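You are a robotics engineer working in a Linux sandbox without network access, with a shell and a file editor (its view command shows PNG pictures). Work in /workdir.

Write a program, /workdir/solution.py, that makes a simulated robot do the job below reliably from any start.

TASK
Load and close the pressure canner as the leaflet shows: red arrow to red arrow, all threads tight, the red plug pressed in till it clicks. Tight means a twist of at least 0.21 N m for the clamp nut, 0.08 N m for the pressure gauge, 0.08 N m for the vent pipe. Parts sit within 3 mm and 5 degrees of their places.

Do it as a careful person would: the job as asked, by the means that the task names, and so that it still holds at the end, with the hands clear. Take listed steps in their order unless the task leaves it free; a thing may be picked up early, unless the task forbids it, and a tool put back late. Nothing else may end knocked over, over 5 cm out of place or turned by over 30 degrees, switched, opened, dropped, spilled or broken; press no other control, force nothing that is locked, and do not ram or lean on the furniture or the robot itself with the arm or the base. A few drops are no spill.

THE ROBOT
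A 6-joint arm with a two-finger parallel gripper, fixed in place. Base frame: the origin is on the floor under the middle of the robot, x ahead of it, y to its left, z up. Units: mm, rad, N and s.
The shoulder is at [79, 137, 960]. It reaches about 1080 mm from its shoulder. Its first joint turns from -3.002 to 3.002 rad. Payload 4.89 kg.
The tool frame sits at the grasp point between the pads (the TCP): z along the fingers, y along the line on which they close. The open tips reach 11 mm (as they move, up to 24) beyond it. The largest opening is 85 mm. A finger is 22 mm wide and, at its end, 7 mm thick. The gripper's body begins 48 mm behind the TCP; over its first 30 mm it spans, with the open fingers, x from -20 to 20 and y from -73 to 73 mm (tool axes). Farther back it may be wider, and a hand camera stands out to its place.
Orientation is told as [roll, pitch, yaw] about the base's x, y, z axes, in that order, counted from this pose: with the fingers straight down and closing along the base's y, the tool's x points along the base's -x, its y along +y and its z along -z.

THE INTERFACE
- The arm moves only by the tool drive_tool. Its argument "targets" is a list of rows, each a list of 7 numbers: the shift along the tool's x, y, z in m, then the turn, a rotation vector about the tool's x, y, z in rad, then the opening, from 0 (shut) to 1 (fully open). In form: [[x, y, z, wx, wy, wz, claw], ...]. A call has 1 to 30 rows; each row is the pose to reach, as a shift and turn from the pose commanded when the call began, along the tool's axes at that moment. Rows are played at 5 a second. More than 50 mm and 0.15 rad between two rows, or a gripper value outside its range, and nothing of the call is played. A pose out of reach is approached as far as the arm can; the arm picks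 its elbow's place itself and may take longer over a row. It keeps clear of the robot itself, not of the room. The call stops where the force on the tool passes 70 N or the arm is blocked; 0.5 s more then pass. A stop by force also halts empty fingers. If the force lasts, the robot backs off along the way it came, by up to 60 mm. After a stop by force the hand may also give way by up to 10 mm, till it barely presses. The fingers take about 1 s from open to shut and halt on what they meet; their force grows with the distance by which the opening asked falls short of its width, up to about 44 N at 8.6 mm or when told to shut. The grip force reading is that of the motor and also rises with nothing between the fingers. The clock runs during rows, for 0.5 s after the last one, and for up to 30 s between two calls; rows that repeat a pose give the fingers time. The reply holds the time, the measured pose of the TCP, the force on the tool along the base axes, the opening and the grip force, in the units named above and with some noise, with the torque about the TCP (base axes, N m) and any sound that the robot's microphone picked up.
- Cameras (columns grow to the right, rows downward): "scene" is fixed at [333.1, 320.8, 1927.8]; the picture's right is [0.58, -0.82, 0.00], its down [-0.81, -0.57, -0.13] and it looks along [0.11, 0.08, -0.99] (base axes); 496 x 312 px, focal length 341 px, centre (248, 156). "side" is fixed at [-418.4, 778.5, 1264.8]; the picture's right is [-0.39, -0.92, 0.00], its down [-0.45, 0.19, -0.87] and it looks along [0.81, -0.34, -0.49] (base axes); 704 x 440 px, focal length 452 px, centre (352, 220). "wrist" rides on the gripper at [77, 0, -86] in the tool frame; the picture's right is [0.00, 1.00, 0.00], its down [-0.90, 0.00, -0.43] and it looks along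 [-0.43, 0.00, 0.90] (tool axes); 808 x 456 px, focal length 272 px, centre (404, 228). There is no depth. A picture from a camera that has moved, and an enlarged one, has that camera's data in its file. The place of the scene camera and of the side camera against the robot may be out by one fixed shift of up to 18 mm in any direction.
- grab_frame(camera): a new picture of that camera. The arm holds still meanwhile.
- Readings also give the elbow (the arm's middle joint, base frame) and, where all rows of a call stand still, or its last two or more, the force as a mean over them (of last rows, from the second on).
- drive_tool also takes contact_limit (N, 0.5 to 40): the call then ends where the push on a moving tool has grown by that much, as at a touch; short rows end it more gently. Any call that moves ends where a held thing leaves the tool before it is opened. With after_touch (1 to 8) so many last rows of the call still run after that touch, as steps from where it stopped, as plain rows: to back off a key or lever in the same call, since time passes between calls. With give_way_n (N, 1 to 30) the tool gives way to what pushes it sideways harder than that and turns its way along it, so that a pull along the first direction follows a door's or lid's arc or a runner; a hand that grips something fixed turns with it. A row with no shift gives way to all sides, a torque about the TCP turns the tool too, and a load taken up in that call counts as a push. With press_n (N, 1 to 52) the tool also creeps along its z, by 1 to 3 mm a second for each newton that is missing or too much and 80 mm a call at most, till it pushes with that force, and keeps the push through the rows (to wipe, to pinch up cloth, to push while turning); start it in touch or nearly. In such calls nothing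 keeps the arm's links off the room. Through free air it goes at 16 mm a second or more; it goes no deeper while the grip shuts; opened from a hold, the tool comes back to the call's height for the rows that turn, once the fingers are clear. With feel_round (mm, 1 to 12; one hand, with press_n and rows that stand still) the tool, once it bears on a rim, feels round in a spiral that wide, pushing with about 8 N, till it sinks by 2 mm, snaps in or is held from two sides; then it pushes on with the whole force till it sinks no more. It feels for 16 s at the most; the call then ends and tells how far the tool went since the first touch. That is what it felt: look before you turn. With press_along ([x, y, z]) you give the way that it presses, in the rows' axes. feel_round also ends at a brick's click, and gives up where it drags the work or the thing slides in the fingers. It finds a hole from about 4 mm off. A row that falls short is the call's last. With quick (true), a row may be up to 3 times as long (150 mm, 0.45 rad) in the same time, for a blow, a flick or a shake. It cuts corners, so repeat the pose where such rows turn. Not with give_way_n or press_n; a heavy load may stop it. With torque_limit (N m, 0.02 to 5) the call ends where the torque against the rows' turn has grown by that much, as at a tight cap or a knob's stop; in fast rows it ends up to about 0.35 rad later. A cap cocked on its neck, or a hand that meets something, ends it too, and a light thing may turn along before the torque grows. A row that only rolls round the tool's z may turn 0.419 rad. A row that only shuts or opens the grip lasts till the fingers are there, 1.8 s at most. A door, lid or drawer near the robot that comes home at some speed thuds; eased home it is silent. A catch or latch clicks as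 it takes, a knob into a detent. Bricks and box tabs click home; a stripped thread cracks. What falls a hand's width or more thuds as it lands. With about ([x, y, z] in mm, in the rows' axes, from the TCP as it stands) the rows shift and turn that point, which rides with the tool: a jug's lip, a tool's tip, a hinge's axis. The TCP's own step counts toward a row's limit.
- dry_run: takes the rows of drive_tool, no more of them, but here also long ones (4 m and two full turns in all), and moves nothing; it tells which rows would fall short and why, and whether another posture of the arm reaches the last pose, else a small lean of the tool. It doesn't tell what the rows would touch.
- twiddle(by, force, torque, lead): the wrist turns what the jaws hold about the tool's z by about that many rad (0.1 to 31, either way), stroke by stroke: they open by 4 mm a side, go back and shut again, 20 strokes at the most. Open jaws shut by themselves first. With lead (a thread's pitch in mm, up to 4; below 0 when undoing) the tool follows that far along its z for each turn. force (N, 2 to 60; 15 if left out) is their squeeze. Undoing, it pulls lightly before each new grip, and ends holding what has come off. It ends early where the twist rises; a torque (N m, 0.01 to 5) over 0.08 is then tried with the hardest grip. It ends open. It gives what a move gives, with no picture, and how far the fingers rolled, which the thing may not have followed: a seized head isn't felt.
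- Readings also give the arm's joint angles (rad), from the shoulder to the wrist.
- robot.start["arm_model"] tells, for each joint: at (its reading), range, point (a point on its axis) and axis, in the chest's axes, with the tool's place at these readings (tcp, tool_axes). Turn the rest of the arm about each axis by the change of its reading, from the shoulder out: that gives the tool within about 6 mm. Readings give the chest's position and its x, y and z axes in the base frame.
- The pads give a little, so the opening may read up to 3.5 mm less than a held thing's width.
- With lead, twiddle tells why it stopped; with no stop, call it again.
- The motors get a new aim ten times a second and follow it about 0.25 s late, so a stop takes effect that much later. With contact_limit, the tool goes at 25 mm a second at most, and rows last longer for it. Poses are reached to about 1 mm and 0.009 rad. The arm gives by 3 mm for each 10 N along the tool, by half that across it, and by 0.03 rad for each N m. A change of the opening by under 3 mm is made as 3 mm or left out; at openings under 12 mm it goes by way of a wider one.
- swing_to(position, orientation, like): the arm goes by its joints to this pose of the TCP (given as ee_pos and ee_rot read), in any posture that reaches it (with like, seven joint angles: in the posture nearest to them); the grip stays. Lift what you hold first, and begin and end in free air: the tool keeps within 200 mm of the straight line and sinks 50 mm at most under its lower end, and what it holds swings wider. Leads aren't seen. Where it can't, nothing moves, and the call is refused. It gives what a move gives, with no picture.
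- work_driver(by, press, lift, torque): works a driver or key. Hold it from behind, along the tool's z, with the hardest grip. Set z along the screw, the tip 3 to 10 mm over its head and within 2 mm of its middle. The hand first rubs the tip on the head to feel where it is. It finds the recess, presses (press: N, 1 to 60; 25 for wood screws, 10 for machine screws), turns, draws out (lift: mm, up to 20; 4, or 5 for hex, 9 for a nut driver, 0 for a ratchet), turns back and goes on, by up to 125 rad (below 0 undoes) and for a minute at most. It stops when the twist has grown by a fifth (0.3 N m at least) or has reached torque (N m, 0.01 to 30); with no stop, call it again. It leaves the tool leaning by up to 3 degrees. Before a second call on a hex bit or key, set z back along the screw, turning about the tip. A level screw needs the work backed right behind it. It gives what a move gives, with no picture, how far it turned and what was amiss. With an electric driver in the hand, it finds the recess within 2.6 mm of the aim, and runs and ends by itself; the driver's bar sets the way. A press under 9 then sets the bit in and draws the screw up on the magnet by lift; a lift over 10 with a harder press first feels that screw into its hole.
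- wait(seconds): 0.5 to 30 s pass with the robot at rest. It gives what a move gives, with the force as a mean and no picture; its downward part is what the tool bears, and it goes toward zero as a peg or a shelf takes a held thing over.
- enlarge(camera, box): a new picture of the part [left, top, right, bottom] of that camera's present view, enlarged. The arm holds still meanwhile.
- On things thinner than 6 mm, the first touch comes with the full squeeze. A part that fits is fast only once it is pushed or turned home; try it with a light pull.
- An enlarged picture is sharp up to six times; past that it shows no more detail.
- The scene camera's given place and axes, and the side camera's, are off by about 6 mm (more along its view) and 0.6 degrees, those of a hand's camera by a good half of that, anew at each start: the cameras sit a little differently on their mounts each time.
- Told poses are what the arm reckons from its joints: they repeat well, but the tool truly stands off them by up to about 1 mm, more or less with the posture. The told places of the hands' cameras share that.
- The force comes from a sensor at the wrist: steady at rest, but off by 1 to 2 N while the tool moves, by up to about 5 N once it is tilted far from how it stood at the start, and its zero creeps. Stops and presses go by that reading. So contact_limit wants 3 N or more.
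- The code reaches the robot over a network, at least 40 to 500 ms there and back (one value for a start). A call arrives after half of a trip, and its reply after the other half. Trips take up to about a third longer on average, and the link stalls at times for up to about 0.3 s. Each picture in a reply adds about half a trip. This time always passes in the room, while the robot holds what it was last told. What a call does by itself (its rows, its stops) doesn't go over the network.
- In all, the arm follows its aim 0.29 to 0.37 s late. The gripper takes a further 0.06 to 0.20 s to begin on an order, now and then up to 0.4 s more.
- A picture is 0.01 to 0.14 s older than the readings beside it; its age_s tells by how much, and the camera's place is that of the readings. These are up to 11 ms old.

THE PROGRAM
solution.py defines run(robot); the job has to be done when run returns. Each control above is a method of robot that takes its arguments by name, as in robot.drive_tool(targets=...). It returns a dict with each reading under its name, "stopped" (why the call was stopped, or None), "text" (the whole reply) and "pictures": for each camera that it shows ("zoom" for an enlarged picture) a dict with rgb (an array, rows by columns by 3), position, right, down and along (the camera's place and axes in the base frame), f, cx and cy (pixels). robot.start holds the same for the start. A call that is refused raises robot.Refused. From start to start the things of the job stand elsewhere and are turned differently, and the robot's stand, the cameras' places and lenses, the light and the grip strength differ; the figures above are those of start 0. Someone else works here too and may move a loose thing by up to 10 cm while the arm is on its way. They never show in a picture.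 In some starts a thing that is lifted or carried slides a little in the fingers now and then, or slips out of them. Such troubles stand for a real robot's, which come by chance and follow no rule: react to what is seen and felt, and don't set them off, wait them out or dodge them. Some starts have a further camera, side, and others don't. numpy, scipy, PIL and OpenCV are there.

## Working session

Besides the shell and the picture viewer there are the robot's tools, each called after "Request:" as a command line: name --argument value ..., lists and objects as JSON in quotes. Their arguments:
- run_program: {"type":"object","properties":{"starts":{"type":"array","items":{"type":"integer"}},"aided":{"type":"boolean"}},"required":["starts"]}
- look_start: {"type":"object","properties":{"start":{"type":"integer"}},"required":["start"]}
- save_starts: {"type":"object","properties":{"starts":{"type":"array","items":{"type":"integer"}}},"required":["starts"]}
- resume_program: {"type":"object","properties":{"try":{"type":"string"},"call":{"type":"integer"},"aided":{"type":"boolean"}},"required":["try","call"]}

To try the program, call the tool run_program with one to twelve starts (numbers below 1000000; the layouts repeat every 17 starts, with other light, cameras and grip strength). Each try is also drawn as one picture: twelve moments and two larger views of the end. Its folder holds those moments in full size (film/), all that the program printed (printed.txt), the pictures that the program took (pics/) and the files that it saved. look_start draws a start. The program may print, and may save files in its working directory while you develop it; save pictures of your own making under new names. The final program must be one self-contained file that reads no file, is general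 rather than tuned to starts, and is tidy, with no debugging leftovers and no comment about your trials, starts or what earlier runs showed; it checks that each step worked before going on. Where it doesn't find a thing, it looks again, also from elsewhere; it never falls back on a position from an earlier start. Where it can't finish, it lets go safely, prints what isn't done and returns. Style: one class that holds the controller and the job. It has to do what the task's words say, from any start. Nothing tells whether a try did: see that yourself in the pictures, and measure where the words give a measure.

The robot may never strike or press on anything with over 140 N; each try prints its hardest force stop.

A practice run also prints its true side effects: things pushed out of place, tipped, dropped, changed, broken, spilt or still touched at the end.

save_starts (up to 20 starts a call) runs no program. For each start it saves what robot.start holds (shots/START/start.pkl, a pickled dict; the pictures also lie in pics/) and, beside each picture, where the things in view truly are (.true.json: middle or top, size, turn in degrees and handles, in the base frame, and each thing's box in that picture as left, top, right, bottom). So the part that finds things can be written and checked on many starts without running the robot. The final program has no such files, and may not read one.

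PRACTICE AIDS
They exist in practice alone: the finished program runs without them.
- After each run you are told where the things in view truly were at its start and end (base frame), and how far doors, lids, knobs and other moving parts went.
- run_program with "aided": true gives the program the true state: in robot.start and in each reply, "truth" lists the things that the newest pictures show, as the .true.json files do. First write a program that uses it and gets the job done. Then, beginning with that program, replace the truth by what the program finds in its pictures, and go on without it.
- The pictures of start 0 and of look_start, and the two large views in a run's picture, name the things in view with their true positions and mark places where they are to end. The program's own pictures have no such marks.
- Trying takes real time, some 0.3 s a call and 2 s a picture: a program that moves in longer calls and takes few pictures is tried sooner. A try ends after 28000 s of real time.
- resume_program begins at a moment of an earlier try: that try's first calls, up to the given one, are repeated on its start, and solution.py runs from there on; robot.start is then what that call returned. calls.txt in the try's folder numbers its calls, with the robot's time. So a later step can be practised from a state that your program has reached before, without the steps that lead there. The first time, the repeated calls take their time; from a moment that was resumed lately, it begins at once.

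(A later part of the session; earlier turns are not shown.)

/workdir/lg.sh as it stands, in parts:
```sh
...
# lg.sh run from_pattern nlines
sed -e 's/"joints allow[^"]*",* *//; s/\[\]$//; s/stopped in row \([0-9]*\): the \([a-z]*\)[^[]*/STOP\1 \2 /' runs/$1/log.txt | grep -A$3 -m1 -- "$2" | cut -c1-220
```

```bash
cd /workdir && x(){ awk -v a=$2 -v b=$3 '{n=substr($2,2)+0} n>=a && n<=b' runs/$1/log.txt | sed -e 's/"joints allow[^"]*",* *//; s/stopped in row \([0-9]*\): the \([a-z]*\)[^[]*/STOP\1 \2 /' | cut -c1-${4:-170}; echo; }; x 020_start1 94 104 250; x 020_start6 297 346 150 | grep -v "====" ; x 020_start6 835 915 150 | grep -v "====\|refit"; grep -h " hold sup" runs/01[2-6]*/log.txt runs/020*/log.txt | awk '$5<0.5{print $5}' | sort | tr '\n' ' '
```

```text
 250.0 #94 ==== install rack 0
 255.2 #96    drive 8 {} p [826.2, 445.4, 976.0] F [-0.1, -0.1, -2.2] Mz 0.01 w 21.8 q6 0.501  ['out of reach, approached as far as the arm can: row 3 (row 3: joint 3 at its end (1 is at the shoulder); short by 34.0 mm and 0.0 rad)']
 256.3 #97    drive 7 {} p [828.9, 446.9, 971.3] F [-0.7, 0.2, -2.7] Mz 0.02 w 21.8 q6 0.511  ['out of reach, approached as far as the arm can: row 1 (row 1: joint 3 at its end (1 is at the shoulder); short by 6.0 mm and 0.0 rad)']
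 257.5 #98    drive 7 {} p [830.7, 448.1, 967.2] F [-0.6, 0.0, -2.0] Mz 0.02 w 21.8 q6 0.511  ['out of reach, approached as far as the arm can: row 1 (row 1: joint 3 at its end (1 is at the shoulder); short by 6.0 mm and 0.0 rad)']
 257.5 #98 PRINT Trying again: the arm does not get where it is sent.
 259.3 #99 ==== install rack 0
 262.8 #101    drive 8 {} p [827.4, 446.4, 970.9] F [-1.0, 0.1, -2.3] Mz 0.02 w 21.8 q6 0.501  ['out of reach, approached as far as the arm can: row 3 (row 3: joint 3 at its end (1 is at the shoulder); short by 32.0 mm and 0.0 rad)']
 263.9 #102    drive 7 {} p [829.4, 447.8, 967.3] F [-0.6, 0.2, -2.8] Mz 0.01 w 21.8 q6 0.503  ['out of reach, approached as far as the arm can: row 1 (row 1: joint 3 at its end (1 is at the shoulder); short by 6.0 mm and 0.0 rad)']
 265.1 #103    drive 7 {} p [831.6, 448.1, 963.2] F [-0.7, 0.0, -2.0] Mz 0.03 w 21.8 q6 0.501  ['out of reach, approached as far as the arm can: row 1 (row 1: joint 3 at its end (1 is at the shoulder); short by 6.0 mm and 0.0 rad)']
 265.1 #103 PRINT Trying again: the arm does not get where it is sent.
 266.9 #104 ==== install rack 0

 689.3 #297 DROP nut 1 table [120.6  607.85 816.31] tilt 43
 689.3 #297 PRINT Trying again: TEST DROP nut.
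 702.4 #305 register nut 0.66 [189 535 748] t90; weight 0.21 [571 794 733] t0 ERR [ 0.8  0.3 -2.5] tilt 90/90 yaw 162/-166
 716.8 #311 register nut 0.73 [188 534 749] t89 ERR [ 0.4  0.1 -1.1] tilt 89/90 yaw -157/-166
 716.8 #311 plan lean 39 tilt 49 roll 2.2 w 30 open 52 at [-14.9  -0.   28.7]
 724.6 #314 pregrasp sup 0.89 d [ 0.4  0.3 -0.1] tilt 0.4 dyaw -111.8 col 0.98 ERR [ 0.8  0.4 -1.3] tilt 90/90 yaw 91/-166
 729.8 #316    drive 8 {'contact_limit': 6} p [195.8, 506.2, 763.6] F [0.3, 0.3, -0.9] Mz 0.07 w 52.4 q6 2.215  
 731.7 #317 picked w 31.5
 745.9 #323 refit None True sup 0.84 d [-0.2 -0.2 -0. ] tilt 0.0 dyaw -0.1 ERR [ 0.7 -0.3 -1.7] tilt 0/0 yaw -137/-137
 745.9 #323 refit pot True sup 0.86 d [0.1 0.  0.1] tilt 0.0 dyaw 0.1 ERR [ 0.9 -0.3 -1.6] tilt 0/0 yaw -137/-137
 751.8 #326 hold sup 0.87 d [-0.2 -0.2 -1. ] tilt 0.7 dyaw -2.2 moved [ 0.1  0.  -1.2] ERR [ 1.7  1.  -1.6] tilt 0/1 yaw 57/25
 751.8 #326 refit None True sup 0.69 d [0. 0. 0.] tilt 0.0 dyaw -0.0 ERR [ 0.9 -0.3 -1.6] tilt 0/0 yaw -137/-137
 757.0 #328    drive 15 {'contact_limit': 6} p [401.7, 677.5, 893.5] F [1.7, -2.8, -1.8] Mz 0.32 w 31.5 q6 0.298 STOP11 force 
 757.0 #328    height over seat 14.2 off [0.12 0.81]
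 774.9 #329    drive 3 {'press_n': 9, 'feel_round': 3} p [402.0, 684.1, 886.1] F [-4.9, -14.0, 5.9] Mz 0.03 w 30.4 q6 0.387  ['the tool went since the
 774.9 #329    height over seat 6.9 off [0.94 6.95]
 793.0 #340 refit None False sup 0.20 d [-0.1 -0.  -0.4] tilt 0.0 dyaw -0.5 ERR [-0.1 -5.3 -1.6] tilt 0/0 yaw -137/-137
 805.0 #346 refit None True sup 0.77 d [ 0.7  1.4 -0.2] tilt 0.0 dyaw -2.4 ERR [-0.1  0.  -1.3] tilt 0/0 yaw -136/-137
 805.0 #346 PRINT Trying again: the canner was not where it had been.

1811.7 #835 screwed pipe 0 lift 0.23
1822.4 #841 register plug 0.99 [407 227 734] t0 ERR [ 0.4  0.8 -1.4] tilt 0/0 yaw 0/75
1822.4 #841 plan lean 0 tilt 0 roll -0.0 w 21 open 43 at [ 0.   0.  34.3]
1827.8 #844 pregrasp sup 0.00 d [ 0. -0. -0.] tilt 0.0 dyaw -0.0 col 0.00 ERR [-69.6  26.7   0.6] tilt 0/57 yaw 0/71
1827.8 #844 PRINT Trying again: the plug has been moved.
1841.7 #852 register plug 0.99 [473 201 733] t0 ERR [-4.1  1.4 -0.2] tilt 0/57 yaw 0/71
1854.0 #858 register plug 0.82 [485 197 737] t55 ERR [-0.3 -0.1 -0.7] tilt 55/57 yaw 159/71
1854.0 #858 plan lean 20 tilt 35 roll 0.6 w 21 open 43 at [-8.  -0.1 36.6]
1859.8 #861 pregrasp sup 0.97 d [0.8 0.8 0.3] tilt 4.1 dyaw 1.4 col 1.00 ERR [ 0.   0.3 -0.9] tilt 59/57 yaw 160/71
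1864.8 #863    drive 8 {'contact_limit': 6} p [459.6, 205.8, 762.8] F [2.4, -2.4, -3.0] Mz 0.18 w 43.5 q6 0.574  
1867.1 #864 picked w 19.6
1875.8 #867 DROP plug 0 table [529.84 230.85 787.49] tilt 26
1875.8 #867 PRINT Trying again: TEST DROP plug.
1890.7 #875 register plug 0.83 [514 240 733] t0 ERR [-3.6  0.9 -0.8] tilt 0/57 yaw 0/170
1902.7 #881 register plug 0.76 [525 235 738] t57 ERR [-0.6  0.4 -0.9] tilt 57/57 yaw 148/170
1902.7 #881 plan lean 20 tilt 37 roll 0.8 w 21 open 43 at [-8.  -0.4 36.6]
1909.6 #884 pregrasp sup 0.85 d [0.8 0.6 0.2] tilt 2.9 dyaw 1.4 col 1.00 ERR [-0.1  0.6 -0.9] tilt 58/57 yaw 149/170
1914.8 #886    drive 8 {'contact_limit': 6} p [500.8, 247.3, 764.0] F [1.9, -2.0, -2.9] Mz 0.12 w 43.1 q6 0.78  
1916.8 #887 picked w 19.6
1934.7 #896 hold sup 1.00 d [-0.   0.   0.6] tilt 0.0 dyaw -0.0 moved [-0.   0.   0.6] ERR [-1.1 -0.6  1.5] tilt 0/3 yaw -129/-118
1940.4 #898    drive 14 {'contact_limit': 6} p [433.7, 639.3, 897.8] F [-1.5, 1.4, 0.4] Mz 0.09 w 19.9 q6 -0.042 STOP13 force 
1940.4 #898    height over seat 4.3 off [-0.32 -0.19]
1948.0 #899    drive 3 {'press_n': 9, 'feel_round': 3} p [433.2, 637.3, 897.6] F [-0.1, -0.8, 0.1] Mz 0.05 w 19.9 q6 -0.056 stopped in row 3: it sank 
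1948.0 #899    height over seat 3.9 off [-0.66 -1.56]
1948.0 #899    height over seat 3.9 off [-0.66 -1.56]
1949.6 #900 PRINT Trying again: the plug does not go into its place.
1965.5 #909 hold sup 0.92 d [ 0.3  0.2 -0.5] tilt 0.6 dyaw -0.0 moved [ 0.1  0.  -0. ] ERR [-1.  -0.4  1.1] tilt 0/1 yaw -129/-118
1970.6 #911    drive 14 {'contact_limit': 6} p [434.2, 637.7, 902.2] F [-1.0, 1.3, -0.1] Mz 0.06 w 19.9 q6 -0.049 STOP10 force 
1970.6 #911    height over seat 8.5 off [-0.2  -0.09]
1979.1 #912    drive 3 {'press_n': 9, 'feel_round': 3} p [433.9, 636.8, 897.5] F [-1.2, 2.3, 0.5] Mz 0.03 w 19.9 q6 -0.079 stopped in row 3: it sank a
1979.1 #912    height over seat 3.8 off [-0.83 -0.61]

0.16 0.17 0.18 0.19 0.20 0.22 
```

```bash
cd /workdir && wc -l src/* && cat src/0_head.py src/a_geometry.py && cat src/f_arm.py
```

```text
   13 src/0_head.py
   79 src/a_geometry.py
  101 src/b_shapes.py
  133 src/c_parts.py
  162 src/d_vision.py
  231 src/e_detect.py
  207 src/f_arm.py
  285 src/g_eyes.py
  428 src/h_job.py
 1639 total
"""Loads and closes a pressure canner with one arm, guided by the wrist camera and the force sensor.

Every part has a small model of its edges and colours. The models are fitted to pictures to find the parts, to see
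how they sit in the fingers and to check them in their places. Lengths are in mm, angles in rad. A frame is a 4 x 4
pose. A step that goes wrong raises RuntimeError and is tried again from a fresh look.
"""
from functools import lru_cache

import cv2
import numpy as np
from scipy.spatial import ConvexHull
from scipy.spatial.transform import Rotation

UP = np.array([0.0, 0.0, 1.0])
TOOL_DOWN = np.diag([-1.0, 1.0, -1.0])


# ---------------------------------------------------------------- geometry

def unit(v):
    v = np.asarray(v, float)
    return v / np.maximum(np.linalg.norm(v, axis=-1, keepdims=True), 1e-9)


def dot(a, b):
    return np.sum(a * b, axis=-1)


def cross(a, b):
    return np.array([a[1] * b[2] - a[2] * b[1], a[2] * b[0] - a[0] * b[2], a[0] * b[1] - a[1] * b[0]])


def wrap(angle, period=2 * np.pi):
    return (angle + period / 2) % period - period / 2


def polar(radius, angle, z=0.0):
    return np.stack(np.broadcast_arrays(radius * np.cos(angle), radius * np.sin(angle), z), -1)


def turn(vector):
    return Rotation.from_rotvec(vector).as_matrix()


def turn_of(axes):
    return Rotation.from_matrix(axes).as_rotvec()


def turn_between(a, b):
    """The shortest turn that takes the direction a to b."""
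    normal = np.cross(a, b)
    return turn(unit(normal) * np.arctan2(np.linalg.norm(normal), a @ b))


def pose(position=(0, 0, 0), axes=np.eye(3)):
    frame = np.eye(4)
    frame[:3, :3], frame[:3, 3] = axes, position
    return frame


def inverse(frame):
    return np.linalg.inv(frame)


def apply(frame, points):
    return np.asarray(points, float) @ frame[:3, :3].T + frame[:3, 3]


def shifted(frame, shift):
    return pose(frame[:3, 3] + shift, frame[:3, :3])


def spun(frame, angle):
    return frame @ pose(axes=turn(angle * UP))


def tilt_of(frame):
    return np.arccos(np.clip(frame[2, 2], -1, 1))


def yaw_of(frame):
    return np.arctan2(frame[1, 0], frame[0, 0])


def gap(a, b):
    """The level distance between two frames."""
    return np.linalg.norm(a[:2, 3] - b[:2, 3])


def ramp(x, low, high):
    return np.clip((x - low) / (high - low), 0, 1)



BENCH_HEIGHT = 735.0   # nominal; it is measured at each start
ROLL_LIMIT = 2.9
STEEPEST = -0.55   # the fingers point downward at least by this share of their length
ELBOW_BACK = 60.0   # how far the elbow may lean back over the shoulder
STAND_OFF = 40.0
VANTAGES = ((0.0, 0.0), (0.35, 0.3), (-0.35, 0.15))   # the rolls and leans by which repeated looks differ


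class CannerLoader:
    """The controller and the job.

    A thing is a dict with its kind, its frame and its state: loose, held, seated (put in its place) or fitted."""

    def __init__(self, robot):
        self.robot, self.reply = robot, robot.start
        self.aim, self.opening = self.tool(), FULL_OPENING
        model = robot.start["arm_model"]
        points, axes = np.array(model["point"]), np.array(model["axis"])
        self.hub = points[0] + robot.start["chest position"]
        self.links = [np.linalg.norm(np.cross(points[b] - points[a], axes[1])) for a, b in ((1, 3), (3, 4))]
        self.side_offset = (model["tcp"] - points[0]) @ axes[1]
        self.wrist_offset = abs((points[6] - points[5]) @ axes[5])
        self.hand_length = (model["tcp"] - points[5]) @ axes[6]
        self.table_z, self.table_colour = BENCH_HEIGHT, None
        self.wide_view = self.view_of(robot.start["pictures"]["wrist"])
        self.camera = inverse(self.aim) @ self.wide_view["frame"]
        self.mount = np.eye(4)
        self.things, self.held, self.lost_at, self.clicked, self.misses = [], None, None, False, 0
        self.survey_points, self.bare_spots, self.walls = [], np.empty((0, 3)), np.empty((0, 4))

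    # ------------------------------------------------------------ the arm

    def tool(self):
        return pose(self.reply["ee_pos"], Rotation.from_euler("xyz", self.reply["ee_rot"]).as_matrix() @ TOOL_DOWN)

    def wrist(self, position, along):
        """For a TCP and a tool axis: the tool's axes with the last joint at zero, and the wrist's joints."""
        centre = position - self.hand_length * along
        offset = centre - self.hub
        heading = np.arctan2(offset[1], offset[0]) - np.arcsin(min(1, self.side_offset / np.hypot(*offset[:2])))
        side = np.array([-np.sin(heading), np.cos(heading), 0])
        inward = unit(cross(side, along))
        joints = centre + np.array([0 * side, self.wrist_offset * inward, self.wrist_offset * inward - self.side_offset * side])
        return np.column_stack([inward, cross(along, inward), along]), joints

    def margins(self, frame):
        """How far the hand could go outward from a pose, and how far inward before the elbow nears the robot's body."""
        offset, (upper, fore) = self.wrist(frame[:3, 3], frame[:3, 2])[1][2] - self.hub, self.links
        stretch = np.linalg.norm(offset)
        bend = np.arccos(np.clip((upper ** 2 + stretch ** 2 - fore ** 2) / (2 * upper * stretch), -1, 1))
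        elbow = upper * np.cos(np.arcsin(offset[2] / stretch) + bend)
        return upper + fore - stretch, min(stretch - 220, elbow + ELBOW_BACK)

    def spare_reach(self, frame):
        return min(self.margins(frame))

    def roll_of(self, frame):
        """The last joint's angle in that pose."""
        axes = self.wrist(frame[:3, 3], frame[:3, 2])[0]
        return np.arctan2(frame[:3, 0] @ axes[:, 1], frame[:3, 0] @ axes[:, 0])

    def rolled(self, position, along, roll):
        return spun(pose(position, self.wrist(position, along)[0]), roll)

    def between(self, start, end, shares):
        """Poses on the way from start to end. The last joint turns evenly and so never meets its stops."""
        rolls = self.roll_of(start), self.roll_of(end)
        blends = [start + share * (end - start) for share in shares]
        return [self.rolled(blend[:3, 3], unit(blend[:3, 2]), rolls[0] + share * (rolls[1] - rolls[0]))
                for blend, share in zip(blends, shares)]

    def row(self, shift=(0, 0, 0), rotation=(0, 0, 0)):
        return [*np.divide(shift, 1000.0).tolist(), *map(float, rotation), float(self.opening / FULL_OPENING)]

    def play(self, rows, end, **options):
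        """Plays rows that lead to the pose end. Gives the reason if they were cut short."""
        self.reply = self.robot.drive_tool(targets=rows, **options)
        self.clicked |= any(sound in self.reply["text"].partition("heard")[2] for sound in ("snap", "click"))
        stopped, lag = self.reply["stopped"], inverse(end) @ self.tool()
        astray = (np.linalg.norm(lag[:3, 3]) > 2 + 0.3 * np.linalg.norm(self.reply["ft_force"])
                  or np.linalg.norm(turn_of(lag[:3, :3])) > 0.015 + 0.04 * np.linalg.norm(self.reply["moment"]))
        self.aim = self.tool() if stopped or astray or "press_n" in options else end
        if self.held and self.reply["width"] < self.held["width"] - 6:
            thing, self.held = self.held, None
            self.lose(thing, self.tool() @ thing["hold"])
            raise RuntimeError(f"the {thing['kind']} slipped out of the fingers")
        return stopped

    def follow(self, path, **options):
        steps = [inverse(self.aim) @ frame for frame in path]
        return self.play([self.row(step[:3, 3], turn_of(step[:3, :3])) for step in steps], path[-1], **options)

    def move(self, goal, tries=3):
        """Goes straight to a pose through free air, starting and ending softly."""
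        probes = self.between(self.aim, goal, np.linspace(0, 1, 13))
        angle = 12 * max(np.linalg.norm(turn_of(a[:3, :3].T @ b[:3, :3])) for a, b in zip(probes, probes[1:]))
        pace = max(np.linalg.norm((goal - self.aim)[:3, 3]) / 45, angle / 0.135)
        legs = int(max(pace / 24, angle / 2.8)) + 1
        count = int(pace / legs) + 4
        speeds = np.minimum(np.minimum(np.arange(count), np.arange(count)[::-1]) + 1, 3)
        for end in self.between(self.aim, goal, np.arange(1, legs + 1) / legs):
            stopped = self.follow(self.between(self.aim, end, np.cumsum(speeds) / speeds.sum()))
            if stopped:
                raise RuntimeError(f"a move was stopped: {stopped}")
        if np.abs(self.aim - goal).max() > 0.012:
            if tries == 1:
                raise RuntimeError("the arm does not get where it is sent")
            self.move(goal, tries - 1)

    def feel_to(self, goal, limit, slow=8.0):
        """Goes straight to a pose, slowly over its last mm, and ends at a touch. Gives whether it touched."""
        length = max(np.linalg.norm((goal - self.aim)[:3, 3]), 0.1)
        slow = min(slow, length)
        marks = np.concatenate([np.linspace(0, length - slow, int((length - slow) / 15) + 2)[1:],
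                                np.linspace(length - slow, length, min(int(slow / 1.5), 16) + 2)[1:]])
        return bool(self.follow(self.between(self.aim, goal, marks / length), contact_limit=limit))

    def grip(self, opening):
        """Sets the fingers and gives the width they reach."""
        self.opening = float(np.clip(opening, 0, FULL_OPENING))
        self.play([self.row()] * 2, self.aim)
        return self.reply["width"]

    # ------------------------------------------------------------ keeping clear

    def obstacles(self, but=None):
        """Upright cylinders (x, y, top, radius) round all that stands in the way."""
        rows = [self.walls]
        for thing in self.things:
            shape, frame = PARTS[thing["kind"]]["shape"], thing["frame"]
            if thing is but or thing is self.held:
                continue
            if frame[2, 2] > 0.99:
                rows.append(carried(shape, frame)["blocks"][:, [0, 1, 3, 4]])
            else:
                radii = np.maximum(shape["edges"][:, 12:], 2)
                rows.append(np.hstack([apply(frame, shape["edges"][:, :3]) + radii * UP, radii]))
        return np.vstack(rows)

    def distances(self, balls, obstacles, horizon=30):
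        """How far each ball (x, y, z, radius) is from the table or the nearest obstacle within the horizon."""
        low, high = np.min(balls[:, :3] - balls[:, 3:], axis=0) - horizon, np.max(balls[:, :3] + balls[:, 3:], axis=0) + horizon
        near = obstacles[obstacles[:, 2] > low[2]]
        near = near[np.all((near[:, :2] + near[:, 3:] > low[:2]) & (near[:, :2] - near[:, 3:] < high[:2]), axis=1)]
        beside = np.sqrt((balls[:, :1] - near[:, 0]) ** 2 + (balls[:, 1:2] - near[:, 1]) ** 2) - near[:, 3]
        above = balls[:, 2:3] - near[:, 2]
        apart = np.where((beside > 0) & (above > 0), np.sqrt(beside ** 2 + above ** 2), np.maximum(beside, above))
        return np.minimum(apart.min(axis=1, initial=1e3), balls[:, 2] - self.table_z) - balls[:, 3]

    def finger_room(self, frame, opening, obstacles, horizon=30):
        """The room round each of the fingers' pieces in that pose."""
        points = apply(frame, finger_pieces(opening))
        balls = np.insert(points.reshape(-1, 3), 3, 0, axis=1)
        return self.distances(balls, obstacles, horizon).reshape(len(points), -1).min(1)

    def body_room(self, frame, obstacles):
        """The room round the hand's body, the camera and the wrist in that pose."""
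        centres = np.vstack([apply(frame, HAND_BALLS[:, :3]), self.wrist(frame[:3, 3], frame[:3, 2])[1]])
        return self.distances(np.column_stack([centres, [*HAND_BALLS[:, 3], 58, 58, 58]]), obstacles)

    def room(self, frame, obstacles):
        """The least room round the hand and its load."""
        rooms = [self.finger_room(frame, self.opening, obstacles), self.body_room(frame, obstacles)]
        if self.held:
            rooms.append(self.distances(table(span(self.held["kind"], frame @ self.held["hold"]), 0), obstacles))
        return np.concatenate(rooms).min()

    def strain(self, frame, opening, obstacles):
        """How awkward a working pose is: about 0 for an easy one, infinite for an impossible one."""
        if frame[2, 2] > STEEPEST:
            return np.inf
        roll = abs(self.roll_of(frame))
        if roll > ROLL_LIMIT - 0.15 or self.spare_reach(frame) < 12:
            return np.inf
        body = self.body_room(frame, obstacles)
        if body.min() < 3:
            return np.inf
        fingers = self.finger_room(frame, opening, obstacles, horizon=10)
        if fingers.min() < 0.5:
            return np.inf
        return np.sum(ramp(fingers, 10, 0) ** 2) + 3 * np.sum(ramp(body, 30, 0) ** 2) + 0.03 * roll

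    def lifted(self, frame, height):
        """The pose raised to that height, and drawn in or pushed out as far as the reach asks."""
        frame = shifted(frame, (height - frame[2, 3]) * UP)
        for _ in range(40):
            outward, inward = self.margins(frame)
            if min(outward, inward) > 8:
                break
            frame = shifted(frame, 4 * np.sign(outward - inward) * unit((frame[:3, 3] - self.hub) * (1, 1, 0)))
        return frame

    def travel(self, goal):
        """Goes up, across and down to a pose, as low as the things between allow."""
        obstacles = self.obstacles()
        for height in max(self.aim[2, 3], goal[2, 3]) + np.arange(0, 360, 15):
            start, end = self.lifted(self.aim, height), self.lifted(goal, height)
            middle = self.between(start, end, [0.5])[0]
            stops = [start, end] if self.spare_reach(middle) > 0 else [start, self.lifted(middle, height), end]
            shares = np.linspace(0, 1, int(max(gap(start, end) / 20, abs(self.roll_of(start) - self.roll_of(end)) / 0.2)) + 4)
            if all(self.room(frame, obstacles) > 22 for a, b in zip(stops, stops[1:]) for frame in self.between(a, b, shares)):
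                break
        for stop in (*stops, goal):
            if np.abs(stop - self.aim).max() > 0.01:
                self.move(stop)
```

```bash
cd /workdir && cat src/h_job.py
```

```text
    # ------------------------------------------------------------ planning a grasp

    def seat(self, kind, number, like=np.eye(4)):
        """The frame of a part in its place, in that of its turns which is nearest to the frame like."""
        spec = SEATS[kind]
        seat = self.fitted(spec["base"])["frame"] @ pose(spec["places"][number])
        return spun(seat, min(spec.get("turns", [0]), key=lambda spin: abs(wrap(yaw_of(seat) + spin - yaw_of(like)))))

    def seats(self, kind, number):
        """All the frames in which a part may be put into its place."""
        seat = shifted(self.seat(kind, number), SEATS[kind]["rest"] * UP)
        return [spun(seat, spin) for spin in SEATS[kind].get("turns", angles(24))]

    def grasps(self, thing):
        """Ways to take a part, the plainest first: (cost, the tool's frame in the part's, width)."""
        kind, frame = thing["kind"], thing["frame"]
        height, width, lowest = PARTS[kind]["grip"]
        length = hull_points(PARTS[kind]["shape"])[:, 2].max()
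        height = min(height, length - 10.5) if frame[2, 2] < -0.99 else height
        level = np.arctan2(frame[2, 1], frame[2, 0])
        flats = PARTS[kind].get("flats", 24)
        spins = np.pi / 2 + np.arange(flats) * 2 * np.pi / flats if abs(frame[2, 2]) > 0.99 else (level, level + np.pi)
        leans = np.radians(np.arange(-180, 180, 5))
        leaning = turn(np.outer(leans, (0, 1, 0))) @ TOOL_DOWN
        grips = [(height, width, axes, lean) for spin in spins for lean, axes in zip(leans, turn(spin * UP) @ leaning)]
        if abs(frame[2, 2]) < 0.15 and length < 65:
            grips += [(length / 2, length, turn((level + lean) * UP) @ turn([0, np.pi / 2, 0]) @ TOOL_DOWN
                       @ turn(side * UP), np.pi / 2) for side in (-np.pi / 2, np.pi / 2) for lean in np.radians(np.arange(-50, 51, 5))]
        options = []
        for height, width, axes, lean in grips:
            sideways, _, down = frame[2, :3] @ axes
            if down > -0.6:
                continue
            above_ground = apply(frame, height * UP)[2] - (thing["level"] or self.table_z)
            slants = np.array([np.arccos(min(-down, 1)), abs(lean)])
            plain = np.sum(3 * slants + 2 * slants ** 2 + 1.5 * (slants > 0.04))
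            for aside, dip in [(0, 0), (-2, 0), (2, 0), (-4, 0), (4, 0)] + [(0, 4), (-1, 4)] * int(0.5 < np.cos(lean) < 0.85):
                depth = min(10, (above_ground - 2 + aside * sideways - 11 * abs(sideways)) / -down)
                if np.cos(lean) > 0.5:
                    depth = min(depth, (height - lowest + dip + aside * axes[2, 0] - 11 * abs(axes[2, 0])) / np.cos(lean))
                if depth > 0.5:
                    grasp = pose(height * UP + axes @ (aside, 0, depth - tip_reach(width)), axes)
                    options.append((plain + 0.15 * abs(aside) + 0.5 * dip + 0.3 * max(0, 5 - depth), grasp, width))
        return sorted(options, key=lambda option: option[0])

    def best_seat(self, seats, grasp, width, obstacles):
        """Of these frames for the part, the one that is easiest for the hand: (strain, frame)."""
        return min(((self.strain(seat @ grasp, width + 9, obstacles), seat) for seat in seats), key=lambda s: s[0])

    def plan(self, thing, seats, obstacles, placing=None, enough=0.0):
        """The best way to take a thing so that it can go into one of these frames: (grasp, width, opening), or None.

        placing keeps what is known of the strain at these seats. A way that costs less than enough ends the search."""
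        best, least, placing = None, np.inf, {} if placing is None else placing
        any_turn = len(seats) > 12 and seats[0][2, 2] > 0.99
        for plain, grasp, width in self.grasps(thing):
            if plain >= least or least < enough:
                break
            key = (*np.round(grasp[2] if any_turn else grasp.ravel(), 2), width)
            if (seats[0] @ grasp)[2, 2] > STEEPEST or placing.get(key, 0) + plain >= least:
                continue
            tool = thing["frame"] @ grasp
            before = tool @ pose(-STAND_OFF * UP)
            if min(self.spare_reach(before), self.spare_reach(shifted(tool, 30 * UP))) < 8:
                continue
            for opening, extra in ((width + 22, 0), (width + 10, 0.4)):
                cost = plain + extra
                if cost < least:
                    cost += self.strain(tool, opening, obstacles)
                if cost < least and self.strain(before, opening, obstacles) < np.inf:
                    if key not in placing:
                        placing[key] = self.best_seat(seats, grasp, width, obstacles)[0]
                    cost += placing[key] + 1 - self.share_seen(middle_of(thing["kind"], thing["frame"]), before, obstacles)
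                    if cost < least:
                        best, least = (grasp, width, opening), cost
        return best

    # ------------------------------------------------------------ taking and putting

    def pick(self, thing, grasp, width, opening):
        """Takes a thing, after a last look from just before it unless something hides it from there."""
        kind, before = thing["kind"], thing["frame"]
        self.opening = opening
        self.travel(before @ grasp @ pose(-STAND_OFF * UP))
        if self.share_seen(middle_of(kind, before), self.aim, self.obstacles(but=thing)) > 0.7:
            view = self.look()
            thing["frame"], support = fit_part(kind, before, [view], level=2, height=0.5, reaches=(4, 2.5, 1.5, 1))
            if support < 0.35 or gap(thing["frame"], before) > 5 or colour_match(kind, thing["frame"], view, 0)[0] < 0.15:
                self.lose(thing, before)
                raise RuntimeError(f"the {kind} has been moved")
        frame = thing["frame"]
        goal = pose(frame[:3, 3], turn_between(before[:3, 2], frame[:3, 2]) @ before[:3, :3]) @ grasp
        self.aim = self.tool()
        self.move(goal @ pose(-(STAND_OFF - 8) * UP))
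        self.feel_to(goal, 6)
        if np.linalg.norm((self.tool() - goal)[:3, 3]) > 3:
            raise RuntimeError(f"the fingers met something on the way to the {kind}")
        reached = self.grip(0)
        if not width - 5 < reached < width + 4:
            self.grip(opening)
            raise RuntimeError(f"the fingers missed the {kind}")
        hold = inverse(self.tool()) @ frame
        hold[1, 3] -= apply(hold, grasp[2, 3] * UP)[1] if abs(hold[1, 2]) < 0.5 else 0
        thing.update(state="held", hold=hold, width=reached, grasp=grasp, tries=0)
        self.held = thing

    def release(self, state):
        """Lets go of the held thing where it is."""
        thing, self.held = self.held, None
        thing.update(state=state, frame=self.tool() @ thing["hold"], level=None)
        self.grip(thing["width"] + 10)

    def withdraw(self):
        self.move(self.aim @ pose(-STAND_OFF * UP))

    def table_seats(self, thing):
        """Lists of frames on free, handy spots of the table: for the thing stood up, on its side, or as it lies."""
        kind, frame = thing["kind"], thing["frame"]
        size = np.linalg.norm(span(kind, frame) - middle_of(kind, frame), axis=1).max()
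        tall = self.obstacles(but=thing) + (0, 0, 1e3, 0)
        rooms = self.distances(table(self.bare_spots + 500 * UP, size), tall, horizon=120)
        reaches = np.linalg.norm((self.bare_spots - self.hub)[:, :2], axis=1)
        costs = (np.linalg.norm(self.bare_spots - frame[:3, 3], axis=1) + 6 * np.maximum(0, 120 - rooms)
                 + 10 * np.maximum(0, abs(reaches - 620) - 110) + 1e4 * (rooms < 15))
        stances = [np.eye(3)] * (kind != "pipe") + [turn([np.pi / 2, 0, 0])] * int(frame[2, 2] < -0.5) + [frame[:3, :3]]
        for _ in range(3):
            spot = self.bare_spots[np.argmin(costs)]
            costs += 2e3 * (np.linalg.norm(self.bare_spots - spot, axis=1) < 120)
            for axes in stances:
                lift = -span(kind, pose(axes=axes))[:, 2].min()
                yield [pose(spot + lift * UP, turn(spin * UP) @ axes) for spin in angles(24)]

    def plan_stopover(self, thing, seats, obstacles):
        """A plan and frames on the table for a thing that lies awkwardly, if possible such that it can go on from there."""
        makeshift, placing = (None, None), {}
        for frames in self.table_seats(thing):
            plan = self.plan(thing, frames, obstacles, enough=1e3)
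            if plan:
                makeshift = makeshift if makeshift[0] else (plan, frames)
                handy = [bool(self.plan(dict(thing, frame=frame, level=None), seats, obstacles, placing, enough=1e3))
                         for frame in frames[::2]]
                frames = [frames[2 * k] for k in range(12) if handy[k - 1] and handy[k] and handy[(k + 1) % 12]]
                plan = frames and self.plan(thing, frames, obstacles)
                if plan:
                    return plan, frames
        return makeshift

    def set_down(self, seats):
        """Puts the held thing on the table in one of these frames."""
        thing = self.held
        _, seat = self.best_seat(seats, thing["grasp"], thing["width"], self.obstacles())
        self.travel(shifted(seat @ thing["grasp"], 25 * UP))
        self.measure_hold(self.look())
        self.aim = self.tool()
        goal = self.tool_for(seat)
        self.move(shifted(goal, 15 * UP))
        self.feel_to(shifted(goal, -4 * UP), 4, slow=12)
        self.release("loose")
        self.withdraw()

    def put_aside(self):
        """Puts the held thing on the table wherever that is easiest."""
        hand = self.held["grasp"], self.held["width"], self.obstacles()
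        self.set_down(min(self.table_seats(self.held), key=lambda frames: self.best_seat(frames, *hand)[0]))

    def fetch(self, kind, number):
        """Takes a part so that it can go to its place. One that lies too awkwardly is first moved to a better spot."""
        for _ in range(4):
            thing = self.examine(kind)
            seats, obstacles = self.seats(kind, number), self.obstacles(but=thing)
            plan = self.plan(thing, seats, obstacles)
            if plan:
                self.pick(thing, *plan)
                return thing
            plan, frames = self.plan_stopover(thing, seats, obstacles)
            if not plan:
                break
            self.pick(thing, *plan)
            self.set_down(frames)
        raise RuntimeError(f"the {kind} cannot be taken as it lies")

    def tool_for(self, seat):
        """The tool's pose that puts the held part in this frame. A part whose turn is free is only set straight."""
        hold = self.held["hold"]
        if "turns" not in SEATS[self.held["kind"]]:
            now = self.aim @ hold
            seat = pose(seat[:3, 3], turn_between(now[:3, 2], seat[:3, 2]) @ now[:3, :3])
        return seat @ inverse(hold)

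    def height_over(self, seat):
        return (self.tool() @ self.held["hold"])[2, 3] - seat[2, 3]

    def sight_seat(self, kind, over):
        """Measures the base of the held part from where the load does not hide it; over is the hand's pose above it."""
        base = SEATS[kind]["base"]
        if kind in BASES:
            obstacles = self.obstacles()
            self.travel(min((over @ pose((0, side, -20)) for side in (-190, 190)), key=lambda frame:
                            gap(frame, self.aim) + 1e3 * (self.spare_reach(frame) < 20 or self.room(frame, obstacles) < 22)))
            views = [self.look()]
            self.measure_hold(views[0])
        elif base == "rack":
            self.travel(over)
            views = [self.look()]
        else:
            views = self.look_round(apply(self.fitted("lid")["frame"], BOSS_TOP * UP), 230, 135)
        self.check_canner(views, 1.5)
        self.refit(base, views, 1.0)

    def insert(self, thing, number):
        """Brings the held part over its place, lines it up by sight, lowers it by feel and lets go."""
        kind, spec, self.clicked = thing["kind"], SEATS[thing["kind"]], False
        _, seat = self.best_seat(self.seats(kind, number), thing["grasp"], thing["width"], self.obstacles())
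        rise = (spec["hover"] - spec["rest"]) * UP
        self.sight_seat(kind, shifted(seat @ thing["grasp"], rise))
        seat = self.seat(kind, number, like=seat) if "turns" in spec else pose(self.seat(kind, number)[:3, 3], seat[:3, :3])
        self.travel(shifted(seat @ thing["grasp"], spec["hover"] * UP))
        view = self.look()
        self.measure_hold(view)
        if kind not in BASES:
            self.check_canner([view], 0.01)
        self.aim = self.tool()
        goal = self.tool_for(seat)
        self.move(shifted(goal, (spec["hover"] - 4) * UP))
        error = (goal - self.tool())[:3, 3] * (1, 1, 0)
        self.feel_to(shifted(goal, 0.7 * error + (spec["rest"] - 4) * UP), 6, slow=22)
        first = self.height_over(seat) - spec["rest"]
        if first > 1.8:
            self.play([self.row()] * 3, self.aim, press_n=9, feel_round=3, press_along=(-UP @ self.aim[:3, :3]).tolist())
            if self.height_over(seat) - spec["rest"] > max(1.8, min(3, first - 2.5)):
                self.move(shifted(self.aim, (spec["hover"] - self.height_over(seat)) * UP))
                raise RuntimeError(f"the {kind} does not go into its place")
        self.release("seated")
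        thing.update(number=number, lift=spec["rest"], snug=False)

    # ------------------------------------------------------------ fastening

    def roll_by(self, angle, sink=0.0, step=0.41, **options):
        """Rolls about the tool's axis while sinking along it. Gives whether the roll was cut short."""
        count = int(abs(angle) / step) + 1
        rows = [self.row(share * sink * UP, share * angle * UP) for share in np.arange(1, count + 1) / count]
        return bool(self.play(rows, spun(self.aim @ pose(sink * UP), angle), **options))

    def twist(self):
        """The torque that the tool bears at rest, as a mean of a few readings."""
        return np.mean([self.reply["moment"][2]] + [self.robot.wait(seconds=0.5)["moment"][2] for _ in range(2)])

    def come_from_above(self, thing, height, roll):
        """Brings the open fingers upright round a part that stands in its place, the TCP at that height."""
        goal = self.rolled(np.array([*thing["frame"][:2, 3], height]), -UP, roll)
        if self.aim[2, 2] > -0.98 or gap(goal, self.aim) > 6 or self.aim[2, 3] > height + 8:
            self.travel(shifted(goal, STAND_OFF * UP))
            self.feel_to(goal, 6)
            if self.tool()[2, 3] > height + 3:
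                raise RuntimeError(f"the fingers met something on the way to the {thing['kind']}")
        else:
            square = self.rolled(goal[:3, 3], -UP, self.roll_of(self.aim))
            if np.abs(square - self.aim).max() > 0.05:
                self.move(square)
            self.roll_by(roll - self.roll_of(self.aim))

    def screw(self, thing, target):
        """Turns a threaded part down, stroke by stroke, till it takes the target twist."""
        kind, spec, place = thing["kind"], SEATS[thing["kind"]], thing["frame"][:2, 3]
        width, period = PARTS[kind]["grip"][1], np.radians(PARTS[kind]["period"])
        seat = self.seat(kind, thing["number"])
        square = yaw_of(self.rolled(seat[:3, 3], -UP, 0)) - yaw_of(thing["frame"]) - np.pi / 2
        first = -1.0 if thing["snug"] else -ROLL_LIMIT
        roll, turned = first + (square - first) % period, 0.0
        self.opening = width + 14
        while turned < 2 * np.pi * (spec["rest"] / PITCH + 2):
            self.come_from_above(thing, seat[2, 3] + thing["lift"] + spec["tips"] + tip_reach(width), roll)
            idle = self.reply["moment"][2]
            if not width - 3.5 < self.grip(width - 5) < width + 4:
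                raise RuntimeError(f"the fingers find no {kind} to turn")
            stroke = ROLL_LIMIT - roll
            sink = min(thing["lift"], stroke * PITCH / (2 * np.pi))
            thing["snug"] = (thing["snug"] or self.roll_by(stroke, sink, torque_limit=0.08)) and self.tighten(target, idle)
            stroke = self.roll_of(self.aim) - roll
            turned += stroke
            thing["lift"] = max(0, thing["lift"] - stroke * PITCH / (2 * np.pi))
            thing["frame"] = pose((*place, seat[2, 3] + thing["lift"]), turn((yaw_of(self.aim) - np.pi / 2) * UP))
            self.grip(width + 10)
            if thing["snug"]:
                if thing["lift"] > 3:
                    raise RuntimeError(f"the {kind} jams on its thread")
                return self.withdraw()
            roll = -ROLL_LIMIT + (roll + stroke + ROLL_LIMIT) % period
        raise RuntimeError(f"the {kind} does not get tight")

    def tighten(self, target, idle):
        """Turns on in small steps with the full grip. Gives whether the twist reached the target and most of it stays.

        A little less will do where the fingers begin to ride over the corners, for then they can give no more."""
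        narrowest = self.grip(0)
        for step in range(40):
            twist, narrowest = self.reply["moment"][2] - idle, min(narrowest, self.reply["width"])
            riding = self.reply["width"] > narrowest + 0.6
            if twist > target * (0.75 if riding else 1) and self.twist() - idle > 0.58 * target:
                return True
            if self.roll_of(self.aim) > ROLL_LIMIT or (step > 12 and twist < 0.04):
                return False
            self.roll_by(np.clip(0.25 * (target - twist), 0.035, 0.08))
        return False

    def press_home(self, thing):
        """Presses the plug with the shut fingertips till it clicks."""
        seat = self.seat(thing["kind"], thing["number"])
        top = span(thing["kind"], seat)[:, 2].max() + tip_reach(0)
        self.grip(0)
        goal = self.rolled(np.array([*thing["frame"][:2, 3], top]), -UP, self.roll_of(self.aim))
        self.travel(shifted(goal, 15 * UP))
        self.feel_to(goal, 4, slow=15)
        for force in (20, 35, 50):
            self.play([self.row()] * 12, self.aim, press_n=force)
            if self.clicked:
                thing["frame"] = seat
                return self.withdraw()
        raise RuntimeError("the plug does not click")

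    # ------------------------------------------------------------ the job

    def inspect(self, thing):
        """Draws the hand back and looks whether a part sits in its place. One that does not counts as loose again."""
        kind, period = thing["kind"], PARTS[thing["kind"]]["period"]
        self.withdraw()
        self.grip(max(self.opening, 60))
        seat = shifted(self.seat(kind, thing["number"], like=thing["frame"]), thing["lift"] * UP)
        thing["frame"], views = seat, [self.look()]
        for doubtful in (False, True):
            frame, support, _ = fit_turns(self.shape_of([thing], seat), period * (period <= 60), seat, views,
                                          [2, 2, 0.4, 0.02, 0.02, 0.06], (5, 3.5, 2.5, 1.5, 1, 0.7))
            twisted = abs(wrap(yaw_of(frame) - yaw_of(seat))) if kind in BASES else 0
            if support > 0.45 and np.linalg.norm((frame - seat)[:3, 3]) < 2.6 and max(twisted, tilt_of(frame)) < 0.07:
                place = frame[:2, 3] if kind in (*BASES, "jar") else (frame + seat)[:2, 3] / 2
                thing["frame"] = pose((*place, seat[2, 3]), turn(yaw_of(frame) * UP))
                return
            if not doubtful:
                views = self.look_round(middle_of(kind, seat), 230, 135, but=thing)
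                self.check_canner(views, 1.5)
                seat = thing["frame"]
        if support > 0.45:
            thing.update(state="loose", frame=frame, level=frame[2, 3])
        else:
            self.lose(thing, seat)
        raise RuntimeError(f"the {kind} does not sit in its place")

    def back_off(self):
        """Gets the hand clear after a step went wrong."""
        self.aim = self.tool()
        if not self.held:
            self.grip(min(self.reply["width"] + 10, FULL_OPENING))
        goal = shifted(self.aim, 30 * UP) if self.held else self.aim @ pose(-30 * UP)
        self.move(self.lifted(goal, goal[2, 3]))

    def persist(self, step, *details):
        """Carries out a step, and takes it up again as often as it goes wrong, up to ten times."""
        self.misses = 0
        for attempt in range(10):
            try:
                if attempt:
                    self.back_off()
                return step(*details)
            except (RuntimeError, self.robot.Refused) as trouble:
                print(f"Trying again: {trouble}.")
                self.misses += 1
        raise RuntimeError("a step went wrong ten times")

    def install(self, kind, number):
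        """Fetches, seats, fastens and checks one part, from whatever state an earlier attempt left it in."""
        if self.held and self.held["tries"] > 2:
            self.put_aside()
        seated = next((thing for thing in self.things if thing["state"] == "seated"), None)
        thing = self.held or seated or self.fetch(kind, number)
        if self.held:
            thing["tries"] += 1
            self.insert(thing, number)
        if thing["lift"] == SEATS[kind]["rest"]:
            self.inspect(thing)
        if kind == "plug":
            self.press_home(thing)
        elif SEATS[kind]["rest"]:
            self.screw(thing, SEATS[kind]["twist"])
        thing["state"] = "fitted"

    def clamp(self):
        """Tightens the nuts crosswise and by stages, since each one bears on the others through the lid."""
        nuts = sorted((thing for thing in self.borne() if thing["kind"] == "nut"), key=lambda nut: nut["number"])
        for target in NUT_TWISTS:
            for nut in nuts:
                self.persist(self.screw, nut, target)

    def steps(self):
        """The leaflet's steps. Of the pipe and the gauge, which share a step, the nearer one comes first."""
        kinds = list(SEATS)
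        nearest = {kind: min(map(self.distance_of, self.candidates(kind)[:1]), default=np.inf) for kind in ("pipe", "gauge")}
        kinds[kinds.index("pipe"):kinds.index("gauge") + 1] = sorted(nearest, key=nearest.get)
        return [(kind, number) for kind in kinds for number in range(len(SEATS[kind]["places"]))]

    def stand_clear(self):
        """Puts down what is still held and lifts the hand away."""
        if self.held:
            self.put_aside()
        self.aim = self.tool()
        self.move(self.lifted(self.aim, max(self.aim[2, 3], self.table_z + 330)))

    def work(self):
        done = []
        try:
            self.take_stock()
            for kind, number in self.steps():
                self.persist(self.install, kind, number)
                if number == len(SEATS[kind]["places"]) - 1:
                    if kind == "nut":
                        self.clamp()
                    done.append(kind)
            print("The canner is loaded and closed.")
        except (RuntimeError, self.robot.Refused) as trouble:
            print(f"Stopped: {trouble}. Not done: {', '.join(kind for kind in SEATS if kind not in done)}.")
        try:
            self.persist(self.stand_clear)
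        except RuntimeError:
            print("The hand could not be brought clear.")


def run(robot):
    CannerLoader(robot).work()
```

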